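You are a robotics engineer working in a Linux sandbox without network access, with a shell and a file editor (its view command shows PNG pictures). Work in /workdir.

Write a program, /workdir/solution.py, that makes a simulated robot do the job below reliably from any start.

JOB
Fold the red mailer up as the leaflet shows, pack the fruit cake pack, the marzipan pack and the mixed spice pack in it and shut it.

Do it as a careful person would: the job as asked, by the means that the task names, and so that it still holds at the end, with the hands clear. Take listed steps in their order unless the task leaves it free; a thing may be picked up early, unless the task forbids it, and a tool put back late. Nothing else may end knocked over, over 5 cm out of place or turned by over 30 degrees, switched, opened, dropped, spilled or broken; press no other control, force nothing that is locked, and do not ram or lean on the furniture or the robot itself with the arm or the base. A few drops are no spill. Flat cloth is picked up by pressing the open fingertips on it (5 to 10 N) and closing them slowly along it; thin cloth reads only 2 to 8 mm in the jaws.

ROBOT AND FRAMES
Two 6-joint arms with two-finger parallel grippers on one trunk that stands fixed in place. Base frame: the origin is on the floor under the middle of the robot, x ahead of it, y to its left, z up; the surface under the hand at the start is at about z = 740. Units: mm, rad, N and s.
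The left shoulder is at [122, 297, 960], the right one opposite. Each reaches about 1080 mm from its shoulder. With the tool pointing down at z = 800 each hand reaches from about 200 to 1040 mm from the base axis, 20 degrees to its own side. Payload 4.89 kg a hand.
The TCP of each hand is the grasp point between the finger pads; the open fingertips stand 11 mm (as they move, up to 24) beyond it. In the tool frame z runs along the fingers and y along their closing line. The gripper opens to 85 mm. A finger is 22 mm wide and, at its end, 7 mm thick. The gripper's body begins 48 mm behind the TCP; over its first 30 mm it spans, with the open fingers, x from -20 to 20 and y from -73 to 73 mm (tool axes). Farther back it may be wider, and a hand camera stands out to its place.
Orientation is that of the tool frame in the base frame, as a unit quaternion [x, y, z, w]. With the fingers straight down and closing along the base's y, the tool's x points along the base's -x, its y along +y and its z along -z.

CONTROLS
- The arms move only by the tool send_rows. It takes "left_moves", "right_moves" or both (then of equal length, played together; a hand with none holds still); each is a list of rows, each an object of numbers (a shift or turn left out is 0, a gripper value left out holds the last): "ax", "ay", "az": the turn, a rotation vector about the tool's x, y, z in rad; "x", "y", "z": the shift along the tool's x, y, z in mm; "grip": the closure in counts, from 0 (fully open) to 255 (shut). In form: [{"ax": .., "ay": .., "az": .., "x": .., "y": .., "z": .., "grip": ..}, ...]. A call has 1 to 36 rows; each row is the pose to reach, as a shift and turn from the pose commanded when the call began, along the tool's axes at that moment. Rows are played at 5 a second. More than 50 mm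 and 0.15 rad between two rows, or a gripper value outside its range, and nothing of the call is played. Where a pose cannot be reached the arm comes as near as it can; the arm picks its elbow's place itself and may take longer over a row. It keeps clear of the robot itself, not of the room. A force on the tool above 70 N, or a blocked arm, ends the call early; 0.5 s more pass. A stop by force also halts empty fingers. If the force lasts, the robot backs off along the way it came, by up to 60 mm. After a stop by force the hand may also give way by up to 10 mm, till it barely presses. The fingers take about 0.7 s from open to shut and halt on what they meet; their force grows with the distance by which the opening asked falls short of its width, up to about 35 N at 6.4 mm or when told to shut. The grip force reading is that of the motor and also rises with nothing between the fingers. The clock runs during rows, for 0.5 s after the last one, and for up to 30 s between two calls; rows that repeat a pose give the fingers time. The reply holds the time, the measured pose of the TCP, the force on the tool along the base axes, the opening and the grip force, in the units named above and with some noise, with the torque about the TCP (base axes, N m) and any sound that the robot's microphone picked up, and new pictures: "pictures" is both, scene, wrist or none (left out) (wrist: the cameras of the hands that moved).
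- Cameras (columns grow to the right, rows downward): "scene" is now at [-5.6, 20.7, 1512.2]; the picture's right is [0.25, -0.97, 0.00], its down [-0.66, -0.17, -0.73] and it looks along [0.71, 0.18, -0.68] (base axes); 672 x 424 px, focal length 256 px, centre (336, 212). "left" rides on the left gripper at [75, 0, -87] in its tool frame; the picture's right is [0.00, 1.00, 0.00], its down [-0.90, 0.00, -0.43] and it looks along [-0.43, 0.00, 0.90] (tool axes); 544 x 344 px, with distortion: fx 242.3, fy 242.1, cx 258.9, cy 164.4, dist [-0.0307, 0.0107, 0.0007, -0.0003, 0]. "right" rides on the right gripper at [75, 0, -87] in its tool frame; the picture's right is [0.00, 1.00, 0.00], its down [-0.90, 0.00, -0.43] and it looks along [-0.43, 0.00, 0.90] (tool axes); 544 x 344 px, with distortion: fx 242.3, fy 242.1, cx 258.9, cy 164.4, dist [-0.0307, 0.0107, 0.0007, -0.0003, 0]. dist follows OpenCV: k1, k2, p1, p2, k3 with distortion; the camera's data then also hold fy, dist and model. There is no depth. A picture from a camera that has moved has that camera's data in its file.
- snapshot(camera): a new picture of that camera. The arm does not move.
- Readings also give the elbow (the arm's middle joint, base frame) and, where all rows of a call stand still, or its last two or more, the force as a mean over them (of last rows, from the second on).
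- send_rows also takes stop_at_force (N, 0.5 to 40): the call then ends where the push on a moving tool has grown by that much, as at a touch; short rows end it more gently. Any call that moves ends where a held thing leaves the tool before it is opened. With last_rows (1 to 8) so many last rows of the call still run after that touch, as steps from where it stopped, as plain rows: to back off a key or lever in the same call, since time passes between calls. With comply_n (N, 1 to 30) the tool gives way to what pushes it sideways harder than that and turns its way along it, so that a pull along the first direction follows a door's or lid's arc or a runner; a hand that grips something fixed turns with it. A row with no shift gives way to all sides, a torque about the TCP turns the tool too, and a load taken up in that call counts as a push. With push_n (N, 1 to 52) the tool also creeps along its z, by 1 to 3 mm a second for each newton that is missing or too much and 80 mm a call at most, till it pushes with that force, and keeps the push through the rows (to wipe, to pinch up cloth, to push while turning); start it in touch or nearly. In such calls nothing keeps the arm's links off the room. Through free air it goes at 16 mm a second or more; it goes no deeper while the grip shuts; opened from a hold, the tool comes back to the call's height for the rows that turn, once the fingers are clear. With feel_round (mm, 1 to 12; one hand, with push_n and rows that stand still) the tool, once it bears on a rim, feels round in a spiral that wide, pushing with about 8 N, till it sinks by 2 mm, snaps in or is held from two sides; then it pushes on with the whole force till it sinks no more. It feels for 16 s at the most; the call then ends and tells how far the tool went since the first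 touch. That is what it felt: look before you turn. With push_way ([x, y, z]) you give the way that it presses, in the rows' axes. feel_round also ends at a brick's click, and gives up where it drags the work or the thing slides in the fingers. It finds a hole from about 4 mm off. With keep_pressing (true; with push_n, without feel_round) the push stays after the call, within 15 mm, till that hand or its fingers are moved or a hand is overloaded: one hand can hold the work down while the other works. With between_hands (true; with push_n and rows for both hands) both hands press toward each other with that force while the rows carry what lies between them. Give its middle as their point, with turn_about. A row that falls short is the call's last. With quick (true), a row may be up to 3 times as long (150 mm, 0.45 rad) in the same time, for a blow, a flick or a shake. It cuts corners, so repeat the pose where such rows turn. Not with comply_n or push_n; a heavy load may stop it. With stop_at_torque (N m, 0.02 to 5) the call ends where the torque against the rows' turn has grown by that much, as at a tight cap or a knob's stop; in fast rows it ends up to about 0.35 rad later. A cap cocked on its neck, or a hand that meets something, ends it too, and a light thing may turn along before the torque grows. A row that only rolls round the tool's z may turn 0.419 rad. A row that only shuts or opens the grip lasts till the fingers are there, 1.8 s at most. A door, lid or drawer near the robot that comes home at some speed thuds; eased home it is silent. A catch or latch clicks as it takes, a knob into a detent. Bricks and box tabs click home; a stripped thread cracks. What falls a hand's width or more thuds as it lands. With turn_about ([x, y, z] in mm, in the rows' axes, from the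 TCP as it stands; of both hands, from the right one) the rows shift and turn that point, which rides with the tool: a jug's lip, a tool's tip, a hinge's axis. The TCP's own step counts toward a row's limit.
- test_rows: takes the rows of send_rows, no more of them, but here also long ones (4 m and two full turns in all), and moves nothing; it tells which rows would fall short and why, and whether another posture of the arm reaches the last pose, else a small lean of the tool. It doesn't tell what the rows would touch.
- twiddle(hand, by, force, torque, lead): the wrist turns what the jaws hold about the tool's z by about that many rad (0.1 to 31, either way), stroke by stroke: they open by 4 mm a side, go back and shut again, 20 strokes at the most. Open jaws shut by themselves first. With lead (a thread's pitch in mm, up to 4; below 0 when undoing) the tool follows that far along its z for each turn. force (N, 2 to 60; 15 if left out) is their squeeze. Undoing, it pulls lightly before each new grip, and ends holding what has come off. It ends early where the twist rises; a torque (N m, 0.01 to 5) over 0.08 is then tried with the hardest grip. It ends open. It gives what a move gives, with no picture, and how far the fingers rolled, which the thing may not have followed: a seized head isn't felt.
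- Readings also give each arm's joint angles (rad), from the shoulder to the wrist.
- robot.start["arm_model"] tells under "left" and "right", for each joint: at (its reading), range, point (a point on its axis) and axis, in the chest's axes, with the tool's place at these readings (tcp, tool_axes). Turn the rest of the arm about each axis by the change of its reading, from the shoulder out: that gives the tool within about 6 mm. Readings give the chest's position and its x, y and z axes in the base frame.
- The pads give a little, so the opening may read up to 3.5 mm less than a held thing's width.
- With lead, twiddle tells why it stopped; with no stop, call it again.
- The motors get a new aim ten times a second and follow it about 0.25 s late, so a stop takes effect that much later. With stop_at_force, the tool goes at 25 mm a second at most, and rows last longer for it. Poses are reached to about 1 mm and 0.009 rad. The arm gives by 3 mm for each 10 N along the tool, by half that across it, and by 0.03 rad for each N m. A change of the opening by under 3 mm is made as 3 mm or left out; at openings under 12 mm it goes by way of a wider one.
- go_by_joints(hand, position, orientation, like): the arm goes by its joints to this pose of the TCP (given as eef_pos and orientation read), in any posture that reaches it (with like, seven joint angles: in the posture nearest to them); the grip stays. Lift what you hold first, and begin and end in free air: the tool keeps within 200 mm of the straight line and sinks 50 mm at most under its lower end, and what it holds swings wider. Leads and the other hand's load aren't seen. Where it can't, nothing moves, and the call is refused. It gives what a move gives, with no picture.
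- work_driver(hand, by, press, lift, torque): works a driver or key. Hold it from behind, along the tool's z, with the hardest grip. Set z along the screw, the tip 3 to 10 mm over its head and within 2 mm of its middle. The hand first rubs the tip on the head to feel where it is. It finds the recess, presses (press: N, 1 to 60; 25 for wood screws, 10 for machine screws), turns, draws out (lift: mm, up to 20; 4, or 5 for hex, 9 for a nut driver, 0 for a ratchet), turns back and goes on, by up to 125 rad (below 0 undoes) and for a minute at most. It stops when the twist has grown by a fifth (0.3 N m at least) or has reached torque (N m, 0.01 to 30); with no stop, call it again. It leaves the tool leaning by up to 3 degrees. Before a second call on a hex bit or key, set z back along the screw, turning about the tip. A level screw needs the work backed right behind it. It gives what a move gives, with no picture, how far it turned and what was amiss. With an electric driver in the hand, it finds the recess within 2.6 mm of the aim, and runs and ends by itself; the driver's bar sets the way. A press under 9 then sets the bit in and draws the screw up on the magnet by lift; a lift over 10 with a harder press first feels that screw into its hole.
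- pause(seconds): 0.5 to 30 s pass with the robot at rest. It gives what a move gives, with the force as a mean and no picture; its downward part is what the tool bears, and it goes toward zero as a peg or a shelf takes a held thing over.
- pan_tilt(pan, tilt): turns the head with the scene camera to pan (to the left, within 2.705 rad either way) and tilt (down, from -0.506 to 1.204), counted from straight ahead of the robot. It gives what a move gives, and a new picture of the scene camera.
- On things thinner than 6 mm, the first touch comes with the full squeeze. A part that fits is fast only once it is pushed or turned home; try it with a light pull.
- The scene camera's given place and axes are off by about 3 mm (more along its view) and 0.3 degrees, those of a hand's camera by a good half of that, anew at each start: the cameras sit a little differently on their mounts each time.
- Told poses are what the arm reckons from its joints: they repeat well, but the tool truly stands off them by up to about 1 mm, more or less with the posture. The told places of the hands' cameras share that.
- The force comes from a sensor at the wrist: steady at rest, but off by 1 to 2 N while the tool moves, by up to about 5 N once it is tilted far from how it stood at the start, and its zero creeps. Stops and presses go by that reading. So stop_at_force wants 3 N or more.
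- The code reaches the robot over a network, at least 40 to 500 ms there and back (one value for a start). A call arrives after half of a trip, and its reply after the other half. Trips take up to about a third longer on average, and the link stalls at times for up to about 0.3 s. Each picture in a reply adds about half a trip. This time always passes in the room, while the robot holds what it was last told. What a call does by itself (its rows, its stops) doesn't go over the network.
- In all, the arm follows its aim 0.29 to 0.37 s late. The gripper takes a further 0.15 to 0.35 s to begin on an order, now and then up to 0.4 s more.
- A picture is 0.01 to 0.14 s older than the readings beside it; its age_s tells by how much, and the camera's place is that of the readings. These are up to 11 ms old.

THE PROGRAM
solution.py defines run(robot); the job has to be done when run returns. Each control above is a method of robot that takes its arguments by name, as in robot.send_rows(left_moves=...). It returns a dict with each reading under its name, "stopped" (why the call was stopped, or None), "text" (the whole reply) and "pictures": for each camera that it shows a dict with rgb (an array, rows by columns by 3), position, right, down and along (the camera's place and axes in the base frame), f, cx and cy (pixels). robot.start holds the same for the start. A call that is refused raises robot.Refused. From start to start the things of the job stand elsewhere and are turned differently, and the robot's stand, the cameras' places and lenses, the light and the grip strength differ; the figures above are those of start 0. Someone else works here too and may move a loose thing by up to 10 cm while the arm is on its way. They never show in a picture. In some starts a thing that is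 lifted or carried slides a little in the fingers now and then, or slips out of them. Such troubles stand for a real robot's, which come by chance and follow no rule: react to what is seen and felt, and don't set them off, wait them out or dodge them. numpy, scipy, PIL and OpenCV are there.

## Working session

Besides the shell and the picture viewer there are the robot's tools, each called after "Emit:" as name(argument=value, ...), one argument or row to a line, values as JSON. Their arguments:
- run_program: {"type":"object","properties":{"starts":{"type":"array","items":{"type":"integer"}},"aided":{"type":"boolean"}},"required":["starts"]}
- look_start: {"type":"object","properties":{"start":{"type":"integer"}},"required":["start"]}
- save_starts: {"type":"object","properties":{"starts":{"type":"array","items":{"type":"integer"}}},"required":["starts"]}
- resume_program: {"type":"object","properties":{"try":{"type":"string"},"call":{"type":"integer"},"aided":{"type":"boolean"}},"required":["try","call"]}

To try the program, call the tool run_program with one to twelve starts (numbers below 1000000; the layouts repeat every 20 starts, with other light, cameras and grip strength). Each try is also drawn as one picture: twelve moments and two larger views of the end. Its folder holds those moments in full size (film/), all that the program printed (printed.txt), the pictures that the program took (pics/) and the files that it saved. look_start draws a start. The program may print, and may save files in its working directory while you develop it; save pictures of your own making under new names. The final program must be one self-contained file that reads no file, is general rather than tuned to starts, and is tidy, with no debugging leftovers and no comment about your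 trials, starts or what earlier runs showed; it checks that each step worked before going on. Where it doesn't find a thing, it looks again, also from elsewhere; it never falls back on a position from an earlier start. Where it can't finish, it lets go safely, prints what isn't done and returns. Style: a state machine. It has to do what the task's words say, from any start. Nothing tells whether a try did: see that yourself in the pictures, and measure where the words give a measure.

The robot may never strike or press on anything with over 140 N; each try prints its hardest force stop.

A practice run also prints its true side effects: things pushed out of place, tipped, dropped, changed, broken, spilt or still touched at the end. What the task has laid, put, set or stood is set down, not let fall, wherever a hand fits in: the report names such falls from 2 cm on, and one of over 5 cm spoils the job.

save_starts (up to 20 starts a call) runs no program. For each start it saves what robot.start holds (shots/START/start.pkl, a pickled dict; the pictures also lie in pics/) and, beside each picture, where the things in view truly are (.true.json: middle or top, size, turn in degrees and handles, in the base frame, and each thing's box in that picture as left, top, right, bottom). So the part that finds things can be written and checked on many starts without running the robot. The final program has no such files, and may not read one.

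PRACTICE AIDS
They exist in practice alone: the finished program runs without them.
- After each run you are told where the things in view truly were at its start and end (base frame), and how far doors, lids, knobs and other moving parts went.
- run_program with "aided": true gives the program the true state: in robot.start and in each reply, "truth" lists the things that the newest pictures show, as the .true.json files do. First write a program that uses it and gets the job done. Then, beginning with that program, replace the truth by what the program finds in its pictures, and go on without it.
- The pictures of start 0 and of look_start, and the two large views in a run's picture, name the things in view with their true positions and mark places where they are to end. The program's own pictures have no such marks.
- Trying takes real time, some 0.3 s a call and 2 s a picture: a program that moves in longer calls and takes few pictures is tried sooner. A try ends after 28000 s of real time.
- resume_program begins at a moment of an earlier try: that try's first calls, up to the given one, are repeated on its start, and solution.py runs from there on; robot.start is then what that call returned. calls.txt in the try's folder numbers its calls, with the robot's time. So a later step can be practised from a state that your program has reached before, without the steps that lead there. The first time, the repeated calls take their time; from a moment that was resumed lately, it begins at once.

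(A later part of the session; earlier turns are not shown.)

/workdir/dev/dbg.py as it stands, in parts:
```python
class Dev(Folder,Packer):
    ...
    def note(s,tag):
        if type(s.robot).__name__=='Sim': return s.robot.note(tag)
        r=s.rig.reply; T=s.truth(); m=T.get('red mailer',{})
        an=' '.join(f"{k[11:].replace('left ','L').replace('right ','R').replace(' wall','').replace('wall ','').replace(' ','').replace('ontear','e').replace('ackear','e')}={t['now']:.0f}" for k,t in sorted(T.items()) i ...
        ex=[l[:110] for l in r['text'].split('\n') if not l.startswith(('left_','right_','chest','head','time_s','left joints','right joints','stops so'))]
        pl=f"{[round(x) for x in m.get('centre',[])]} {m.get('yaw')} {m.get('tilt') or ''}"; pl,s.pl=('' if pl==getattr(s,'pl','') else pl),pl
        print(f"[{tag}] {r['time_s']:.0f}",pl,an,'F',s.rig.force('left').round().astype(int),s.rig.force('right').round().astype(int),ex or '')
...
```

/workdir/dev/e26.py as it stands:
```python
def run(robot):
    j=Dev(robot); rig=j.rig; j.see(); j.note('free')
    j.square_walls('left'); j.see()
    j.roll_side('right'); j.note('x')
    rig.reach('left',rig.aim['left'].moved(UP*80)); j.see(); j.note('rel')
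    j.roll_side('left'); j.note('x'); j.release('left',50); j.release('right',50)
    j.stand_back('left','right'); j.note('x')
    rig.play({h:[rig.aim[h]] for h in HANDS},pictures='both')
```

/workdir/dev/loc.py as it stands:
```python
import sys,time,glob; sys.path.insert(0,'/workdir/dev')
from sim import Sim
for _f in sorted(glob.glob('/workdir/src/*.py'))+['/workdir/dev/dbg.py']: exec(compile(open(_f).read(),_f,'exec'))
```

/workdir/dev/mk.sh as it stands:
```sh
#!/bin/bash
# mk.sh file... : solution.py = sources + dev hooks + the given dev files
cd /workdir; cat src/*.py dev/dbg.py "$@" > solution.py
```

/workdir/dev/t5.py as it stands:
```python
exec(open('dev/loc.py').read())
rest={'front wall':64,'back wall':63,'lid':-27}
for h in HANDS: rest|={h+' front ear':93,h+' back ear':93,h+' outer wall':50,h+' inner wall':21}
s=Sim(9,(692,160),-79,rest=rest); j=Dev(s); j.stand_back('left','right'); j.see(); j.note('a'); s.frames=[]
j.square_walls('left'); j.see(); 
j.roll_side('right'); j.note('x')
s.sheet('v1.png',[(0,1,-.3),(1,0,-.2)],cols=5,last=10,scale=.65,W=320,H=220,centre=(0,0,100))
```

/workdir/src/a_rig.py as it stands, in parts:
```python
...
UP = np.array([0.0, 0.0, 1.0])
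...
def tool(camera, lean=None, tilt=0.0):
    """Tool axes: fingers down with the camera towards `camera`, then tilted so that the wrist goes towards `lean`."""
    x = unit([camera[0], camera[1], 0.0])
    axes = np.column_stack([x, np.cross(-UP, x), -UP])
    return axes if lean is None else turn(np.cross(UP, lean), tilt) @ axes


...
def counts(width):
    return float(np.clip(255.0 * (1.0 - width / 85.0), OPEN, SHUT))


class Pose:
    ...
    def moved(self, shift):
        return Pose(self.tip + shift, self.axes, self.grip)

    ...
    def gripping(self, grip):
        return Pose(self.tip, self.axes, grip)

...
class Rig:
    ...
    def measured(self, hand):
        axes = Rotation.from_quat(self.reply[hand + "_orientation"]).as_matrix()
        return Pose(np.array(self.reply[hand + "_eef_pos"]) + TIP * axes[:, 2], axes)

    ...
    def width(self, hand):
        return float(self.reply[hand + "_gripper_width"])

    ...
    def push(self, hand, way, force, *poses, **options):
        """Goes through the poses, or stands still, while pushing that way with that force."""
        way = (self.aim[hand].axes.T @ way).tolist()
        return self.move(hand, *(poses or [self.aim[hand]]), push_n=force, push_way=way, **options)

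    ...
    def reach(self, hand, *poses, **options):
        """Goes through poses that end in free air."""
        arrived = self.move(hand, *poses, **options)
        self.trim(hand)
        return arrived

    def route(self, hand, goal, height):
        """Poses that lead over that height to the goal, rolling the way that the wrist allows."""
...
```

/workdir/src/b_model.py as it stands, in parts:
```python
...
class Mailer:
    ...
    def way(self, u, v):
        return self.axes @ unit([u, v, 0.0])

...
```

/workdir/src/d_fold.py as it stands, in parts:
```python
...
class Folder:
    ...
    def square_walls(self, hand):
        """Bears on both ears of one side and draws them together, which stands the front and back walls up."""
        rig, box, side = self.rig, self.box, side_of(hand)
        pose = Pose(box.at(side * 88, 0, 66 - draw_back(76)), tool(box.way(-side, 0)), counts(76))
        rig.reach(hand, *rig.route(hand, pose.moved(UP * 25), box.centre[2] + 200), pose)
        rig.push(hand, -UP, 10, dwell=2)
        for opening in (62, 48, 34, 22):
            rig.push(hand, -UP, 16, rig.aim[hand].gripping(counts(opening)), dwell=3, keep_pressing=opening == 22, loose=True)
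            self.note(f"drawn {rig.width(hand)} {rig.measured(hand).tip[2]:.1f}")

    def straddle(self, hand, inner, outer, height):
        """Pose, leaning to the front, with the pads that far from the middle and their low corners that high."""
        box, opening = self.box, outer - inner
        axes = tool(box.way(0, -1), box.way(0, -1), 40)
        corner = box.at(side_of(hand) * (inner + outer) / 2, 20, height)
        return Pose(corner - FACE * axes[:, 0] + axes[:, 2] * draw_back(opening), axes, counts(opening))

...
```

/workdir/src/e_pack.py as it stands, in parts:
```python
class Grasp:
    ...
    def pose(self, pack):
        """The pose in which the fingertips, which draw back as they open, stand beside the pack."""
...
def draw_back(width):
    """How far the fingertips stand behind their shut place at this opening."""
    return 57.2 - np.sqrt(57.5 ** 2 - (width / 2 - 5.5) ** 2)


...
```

View /workdir/v1.png

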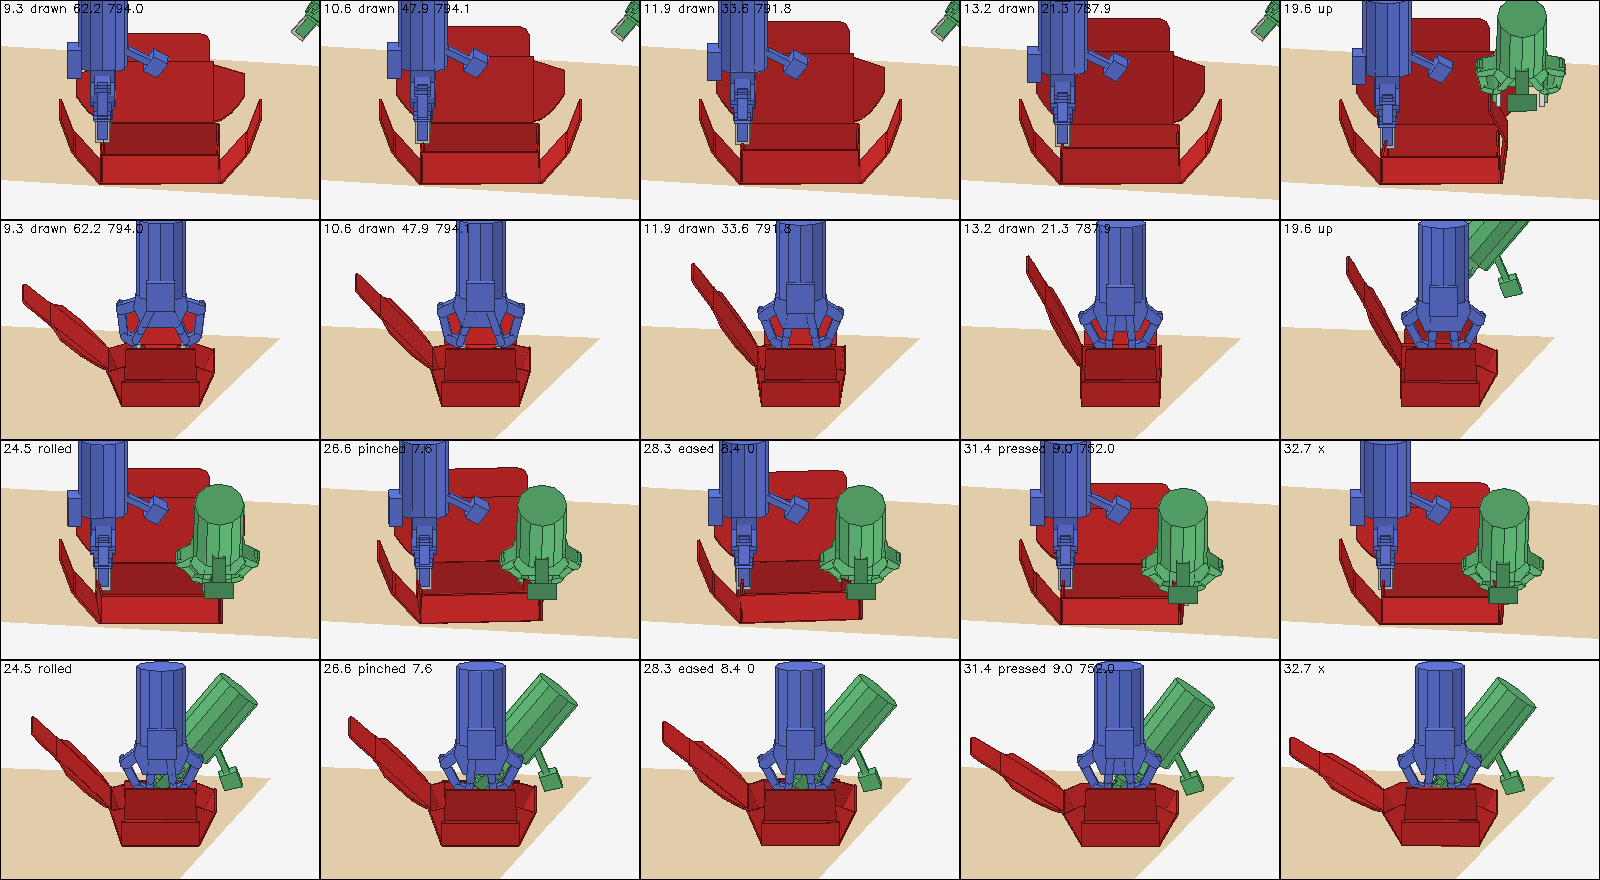

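```bash
cd /workdir; python - <<'E'
s=open('src/d_fold.py').read()
a=s.index('        rig.push(hand, -UP, 10, dwell=2)\n        for opening in (62'); b=s.index('    def straddle(')
s=s[:a]+'''        for openings in ((66, 52, 38, 26), (70, 60, 50, 44)):
            rig.reach(hand, pose.moved(UP * 4), pose, dwell=2, loose=True)
            self.note("above")
            rig.push(hand, -UP, 10, dwell=2)
            for opening in openings:
                rig.push(hand, -UP, 18, rig.aim[hand].gripping(counts(opening)), dwell=2, keep_pressing=opening == 44, loose=True)
                self.note(f"drawn {rig.width(hand)} {rig.measured(hand).tip[2]:.1f}")
            if opening != 44:
                rig.reach(hand, rig.aim[hand].moved(UP * 22), loose=True)

'''+s[b:]
s=s.replace("66 - draw_back(76)), tool(box.way(-side, 0)), counts(76))","66 - draw_back(80)), tool(box.way(-side, 0)), counts(80))").replace("rig.reach(hand, *rig.route(hand, pose.moved(UP * 25), box.centre[2] + 200), pose)","rig.reach(hand, *rig.route(hand, pose.moved(UP * 25), box.centre[2] + 200))")
open('src/d_fold.py','w').write(s)
E
sed -i "s/'front wall':64,'back wall':63/'front wall':76,'back wall':76/" dev/t5.py; python dev/t5.py | cut -c1-220;  dev/mk.sh dev/e26.py
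```

```text
[a] t=3.7 [692.0, 160.0, 741.6] -79.0 tilt0 front=76 back=73 lid=-28 Rfrontear=93 Rbackear=93 Router=49 Rinner=21 Lfrontear=93 Lbackear=93 Louter=49 Linner=21 |  | Fmax 0 elbow 1.26  
[above] t=7.3 [692.0, 160.0, 741.6] -79.0 tilt0 front=76 back=73 lid=-28 Rfrontear=93 Rbackear=93 Router=49 Rinner=21 Lfrontear=93 Lbackear=93 Louter=49 Linner=21 |  | Fmax 0 elbow 1.57  
[drawn 66.3 791.6] t=10.3 [692.2, 160.0, 741.2] -79.0 tilt0 front=78 back=80 lid=-28 Rfrontear=93 Rbackear=93 Router=49 Rinner=21 Lfrontear=91 Lbackear=93 Louter=49 Linner=21 | l_pad>Lbackear:13 l_pad>Lfrontear:7 | Fmax 
[drawn 52.0 792.1] t=11.4 [692.4, 159.9, 741.2] -78.9 tilt0 front=82 back=87 lid=-28 Rfrontear=93 Rbackear=93 Router=49 Rinner=21 Lfrontear=91 Lbackear=93 Louter=49 Linner=21 | l_pad>Lfrontear:9 l_pad>Lbackear:12 | Fmax 
[drawn 37.6 790.5] t=12.5 [692.1, 159.8, 741.2] -78.9 tilt0 front=86 back=91 lid=-28 Rfrontear=93 Rbackear=93 Router=49 Rinner=21 Lfrontear=91 Lbackear=93 Louter=49 Linner=21 | l_pad>Lfrontear:9 l_pad>Lbackear:12 | Fmax 
[drawn 25.1 788.0] t=13.6 [691.4, 159.9, 740.7] -78.9 tilt0 front=87 back=91 lid=-27 Rfrontear=93 Rbackear=93 Router=49 Rinner=21 Lfrontear=91 Lbackear=93 Louter=49 Linner=21 | l_pad>Lfrontear:12 l_pad>Lbackear:15 | Fmax
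[above] t=15.6 [691.6, 159.7, 741.7] -78.7 tilt0 front=76 back=73 lid=-28 Rfrontear=93 Rbackear=93 Router=49 Rinner=21 Lfrontear=93 Lbackear=93 Louter=49 Linner=21 | l_pad>Lfrontear:11 l_pad>Lbackear:15 | Fmax 22 elbow 1
[drawn 70.4 790.8] t=18.6 [691.9, 159.7, 741.2] -78.7 tilt0 front=77 back=78 lid=-28 Rfrontear=93 Rbackear=93 Router=49 Rinner=21 Lfrontear=91 Lbackear=93 Louter=49 Linner=21 | l_pad>Lbackear:11 l_pad>Lfrontear:7 | Fmax 
[drawn 60.2 791.8] t=19.7 [692.0, 159.7, 741.2] -78.7 tilt0 front=78 back=84 lid=-28 Rfrontear=93 Rbackear=93 Router=49 Rinner=21 Lfrontear=91 Lbackear=93 Louter=49 Linner=21 | l_pad>Lfrontear:8 l_pad>Lbackear:11 | Fmax 
[drawn 49.9 791.8] t=20.8 [691.8, 159.5, 741.2] -78.6 tilt0 front=81 back=89 lid=-28 Rfrontear=93 Rbackear=93 Router=49 Rinner=21 Lfrontear=91 Lbackear=92 Louter=49 Linner=21 | l_pad>Lfrontear:10 l_pad>Lbackear:11 | Fmax
[drawn 43.7 791.6] t=21.9 [691.5, 159.3, 741.2] -78.4 tilt0 front=80 back=92 lid=-28 Rfrontear=93 Rbackear=93 Router=49 Rinner=21 Lfrontear=91 Lbackear=92 Louter=49 Linner=21 | l_pad>Lfrontear:8 l_pad>Lbackear:12 | Fmax 
[up] t=28.3 [690.7, 158.7, 741.3] -77.8 tilt0 front=78 back=92 lid=-28 Rfrontear=93 Rbackear=93 Router=86 Rtop=6 Rinner=28 Lfrontear=91 Lbackear=92 Louter=49 Linner=21 | l_pad>Lfrontear:9 l_pad>Lbackear:12 r_back>Rinnerw
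[rolled] t=33.2 [691.9, 157.6, 741.2] -76.9 tilt0 front=77 back=92 lid=-28 Rfrontear=90 Rbackear=90 Router=91 Rtop=22 Rinner=142 Lfrontear=92 Lbackear=90 Louter=49 Linner=21 | r_back>Rinnerwall:1 l_pad>Lfrontear:10 l_pad
[pinched 7.5] t=35.3 [691.9, 159.4, 741.3] -77.5 tilt0 front=80 back=92 lid=-28 Rfrontear=90 Rbackear=90 Router=90 Rtop=90 Rinner=90 Lfrontear=94 Lbackear=92 Louter=49 Linner=21 | r_pad>Routerwall:32 r_pad>Rinnerwall:34 
[eased 8.8 0] t=37.0 [691.9, 159.1, 741.3] -77.4 tilt0 front=80 back=92 lid=-28 Rfrontear=90 Rbackear=90 Router=90 Rtop=90 Rinner=90 Lfrontear=93 Lbackear=92 Louter=49 Linner=21 | r_pad>Routerwall:17 r_pad>Rwalltop:0 r_p
[pressed 8.5 752.5] t=40.2 [691.1, 158.9, 741.0] -77.8 tilt0 front=82 back=90 lid=-28 Rfrontear=90 Rbackear=90 Router=90 Rtop=91 Rinner=90 Lfrontear=86 Lbackear=87 Louter=49 Linner=21 | r_pad>Routerwall:12 r_pad>Rinnerwa
[x] t=41.5 [691.7, 159.4, 741.1] -77.9 tilt0 front=82 back=91 lid=-28 Rfrontear=89 Rbackear=89 Router=90 Rtop=90 Rinner=90 Lfrontear=87 Lbackear=88 Louter=49 Linner=21 | r_pad>Routerwall:29 r_palm>Rwalltop:43 r_pad>Rinne
```

Emit:
resume_program(
  try="runs/041_start9",
  call=132,
  aided=true,
)

```text
start 9: the program ran to its end; ended at 454 s after 37 calls; force stops 0; side effects: none; picture: runs/042_start9/film.png
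truly, at the start (base frame, mm): red mailer middle [774.0, 333.0, 741.0], turned 180.0 degrees; fruit cake pack middle [796.0, 608.0, 755.0], turned 11.0 degrees; red mailer inside top [774.0, 329.0, 743.0], turned 180.0 degrees; marzipan pack middle [631.0, 66.0, 749.0], turned 81.0 degrees; mixed spice pack middle [733.0, 4.0, 750.0], turned 159.0 degrees; red mailer right front ear middle [658.0, 420.0, 741.0], turned to -0.0 degrees (shut 90.0, open 0.0); red mailer right inner wall middle [587.0, 333.0, 741.0], turned to -0.0 degrees (shut 90.0, open 0.0); red mailer right wall top middle [619.0, 333.0, 741.0], turned to -0.0 degrees (shut 90.0, open 0.0); red mailer right lid wing middle [669.0, 157.0, 741.0], turned to 0.0 degrees (shut 90.0, open 0.0); red mailer right outer wall middle [651.0, 333.0, 741.0], turned to -0.0 degrees (shut 90.0, open 0.0); red mailer tuck flap middle [772.0, 75.0, 741.0], turned to -0.0 degrees (shut 90.0, open 0.0); red mailer lid middle [773.0, 158.0, 741.0], turned to -0.0 degrees (shut 90.0, open 0.0); red mailer right back ear middle [657.0, 246.0, 741.0], turned to 0.0 degrees (shut 90.0, open 0.0); red mailer front wall middle [774.0, 420.0, 741.0], turned to 0.0 degrees (shut 90.0, open 0.0)
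truly, at the end (base frame, mm): red mailer middle [681.0, 134.0, 741.0], turned -74.0 degrees; fruit cake pack middle [796.0, 608.0, 755.0], turned 11.0 degrees; red mailer inside top [685.0, 135.0, 743.0], turned -74.0 degrees; marzipan pack middle [650.0, -189.0, 749.0], turned 0.0 degrees; mixed spice pack middle [650.0, -259.0, 750.0], turned -180.0 degrees; red mailer right wall top middle [717.0, 11.0, 791.0], turned to 38.4 degrees (shut 90.0, open 0.0); red mailer right inner wall middle [709.0, 37.0, 802.0], turned to 72.5 degrees (shut 90.0, open 0.0); red mailer right lid wing middle [824.0, 69.0, 838.0], turned to 0.1 degrees (shut 90.0, open 0.0); red mailer left lid wing middle [766.0, 267.0, 838.0], turned to 0.1 degrees (shut 90.0, open 0.0); red mailer left wall top middle [644.0, 260.0, 789.0], turned to 37.5 degrees (shut 90.0, open 0.0); red mailer left inner wall middle [651.0, 236.0, 806.0], turned to 65.6 degrees (shut 90.0, open 0.0); red mailer right outer wall middle [712.0, 28.0, 765.0], turned to 52.6 degrees (shut 90.0, open 0.0); red mailer right back ear middle [748.0, 57.0, 776.0], turned to 83.4 degrees (shut 90.0, open 0.0); red mailer right front ear middle [669.0, 35.0, 774.0], turned to 85.4 degrees (shut 90.0, open 0.0); red mailer left back ear middle [696.0, 233.0, 776.0], turned to 89.2 degrees (shut 90.0, open 0.0); red mailer left outer wall middle [649.0, 242.0, 764.0], turned to 49.5 degrees (shut 90.0, open 0.0)
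truly, parts that move: red mailer right front ear turns from 90 (shut) to 0 (open) degrees: -0 at the start, -19.4 to 157.4 on the way, 85.4 at the end; red mailer right inner wall turns from 90 (shut) to 0 (open) degrees: -0 at the start, -0 to 135.2 on the way, 72.5 at the end; red mailer right wall top turns from 90 (shut) to 0 (open) degrees: -0 at the start, -0 to 70.4 on the way, 38.4 at the end; red mailer right lid wing turns from 90 (shut) to 0 (open) degrees: 0 at the start, 0 to 0.1 on the way, 0.1 at the end; red mailer right outer wall turns from 90 (shut) to 0 (open) degrees: -0 at the start, -0.1 to 97.7 on the way, 52.6 at the end; red mailer tuck flap turns from 90 (shut) to 0 (open) degrees: -0 at the start, -0 to -0 on the way, 0 at the end; red mailer lid turns from 90 (shut) to 0 (open) degrees: -0 at the start, -53.4 to 1.5 on the way, -39.5 at the end; red mailer right back ear turns from 90 (shut) to 0 (open) degrees: 0 at the start, -12.1 to 157.9 on the way, 83.4 at the end
[free] 334 [693, 160, 741] -79.0  Lbe=93 Lfre=94 Linner=21 Louter=50 Rbe=91 Rfre=91 Rinner=22 Router=52 F [-1  2 -1] [-1  2  1] 
[above] 338  back=63 front=64 lid=-26 F [-1  0  1] [-1  2  1] 
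[drawn 75.2 770.7] 346  back=91 front=92 lid=-39 F [-2  0 18] [-1  3  2] 
[drawn 88.0 765.9] 352 [694, 160, 741] -79.0  back=87 front=89 lid=-41 F [ 0  0 16] [-1  3  2] 
[drawn 88.0 765.6] 358   F [ 0  1 18] [-1  2  2] 
[drawn 88.0 765.5] 364   F [ 0  1 17] [-1  3  2] 
[above] 370  back=64 front=68 lid=-27 F [0 0 0] [-1  3  1] 
[drawn 85.8 767.8] 377  back=88 front=92 lid=-38 F [-1  0 16] [-1  3  1] 
[drawn 88.0 766.5] 383  lid=-39 F [-1  0 18] [-1  3  1] 
[drawn 88.0 766.5] 390   F [-1  0 18] [-1  3  2] 
[drawn 88.0 766.4] 396   F [-1  0 18] [-1  3  1] 
[up] 402  Rinner=27 Router=88 Rtop=4 F [-2  0 18] [0 1 1] 
[rolled] 408 [694, 161, 741] -79.0  Rinner=135 Router=90 Rtop=24 F [-2  0 18] [-2  3 12] 
[pinched 10.9] 411 [694, 160, 741] -79.0  Rinner=125 Rtop=51 F [-6  0 19] [0 0 5] 
[eased 10.2 8.7] 414  Rinner=123 Rtop=55 F [-2  0 16] [-1  3  3] 
[pressed 9.3 754.1] 416 [694, 161, 741] -79.0  Rinner=110 Rtop=70 F [-2  0 17] [-6 -6 45] 
[x] 418   F [-5  0 20] [-2 -2 13] 
[rel] 419 [695, 161, 742] -79.0   F [ 0  0 -1] [-2  2  8] ['stopped in row 2 (left hand): the held thing left the tool; the commanded pose is now the measured one']
[up] 426  Linner=24 Louter=89 Ltop=3 F [-1  2 -1] [ 1  2 14] 
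[rolled] 433 [694, 161, 742] -79.0  Lbe=90 Lfre=90 Linner=103 Ltop=66 F [-2  0 -1] [-3  1 15] 
[pinched 9.3] 435  Linner=114 F [ 0  2 -1] [ 1  2 15] 
[eased 9.3 3.7] 437   F [-1  3 -1] [ 0  1 14] 
[pressed 9.3 756.1] 439  Linner=112 Ltop=68 F [-1  2 -1] [-1  1 15] ['stopped in row 4 (left hand): the held thing left the tool; the commanded pose is now the measured one']
[x] 440 [694, 161, 741] -79.0   F [ 0  3 14] [-4 -1 16] 
[x] 453 [681, 134, 741] -74.0  Linner=66 Louter=50 Ltop=38 Rbe=83 Rfre=85 Rinner=72 Router=53 Rtop=38 F [-1  1  0] [-1  2  1]
```

```bash
cd /workdir; ls; ls runs | tail -8; wc -l src/*.py dev/*.py
```

```text
__pycache__
dev
m_scene.png
pics
runs
shots
solution.py
src
start0
v1.png
v2.png
035_start9
036_start9
037_start9
038_start9
039_start9
040_start9
041_start9
042_start9
  243 src/a_rig.py
   97 src/b_model.py
  259 src/d_fold.py
   42 src/e_pack.py
   33 dev/aid.py
   82 dev/base.py
   30 dev/dbg.py
   16 dev/e1.py
   10 dev/e10.py
   10 dev/e11.py
    7 dev/e12.py
   15 dev/e13.py
   15 dev/e14.py
   15 dev/e15.py
    9 dev/e16.py
   12 dev/e17.py
   15 dev/e18.py
    8 dev/e19.py
   17 dev/e2.py
   15 dev/e20.py
   18 dev/e21.py
   19 dev/e22.py
   22 dev/e23.py
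    9 dev/e24.py
   22 dev/e25.py
    8 dev/e26.py
   11 dev/e3.py
   18 dev/e4.py
   24 dev/e5.py
   23 dev/e6.py
   21 dev/e7.py
   23 dev/e8.py
   25 dev/e9.py
   25 dev/kin.py
    3 dev/loc.py
   11 dev/mont.py
   12 dev/plans.py
  219 dev/sim.py
   15 dev/t0.py
   11 dev/t1.py
   11 dev/t2.py
    9 dev/t3.py
    5 dev/t4.py
    7 dev/t5.py
   24 dev/vis.py
   64 dev/w1.py
 1609 total
```

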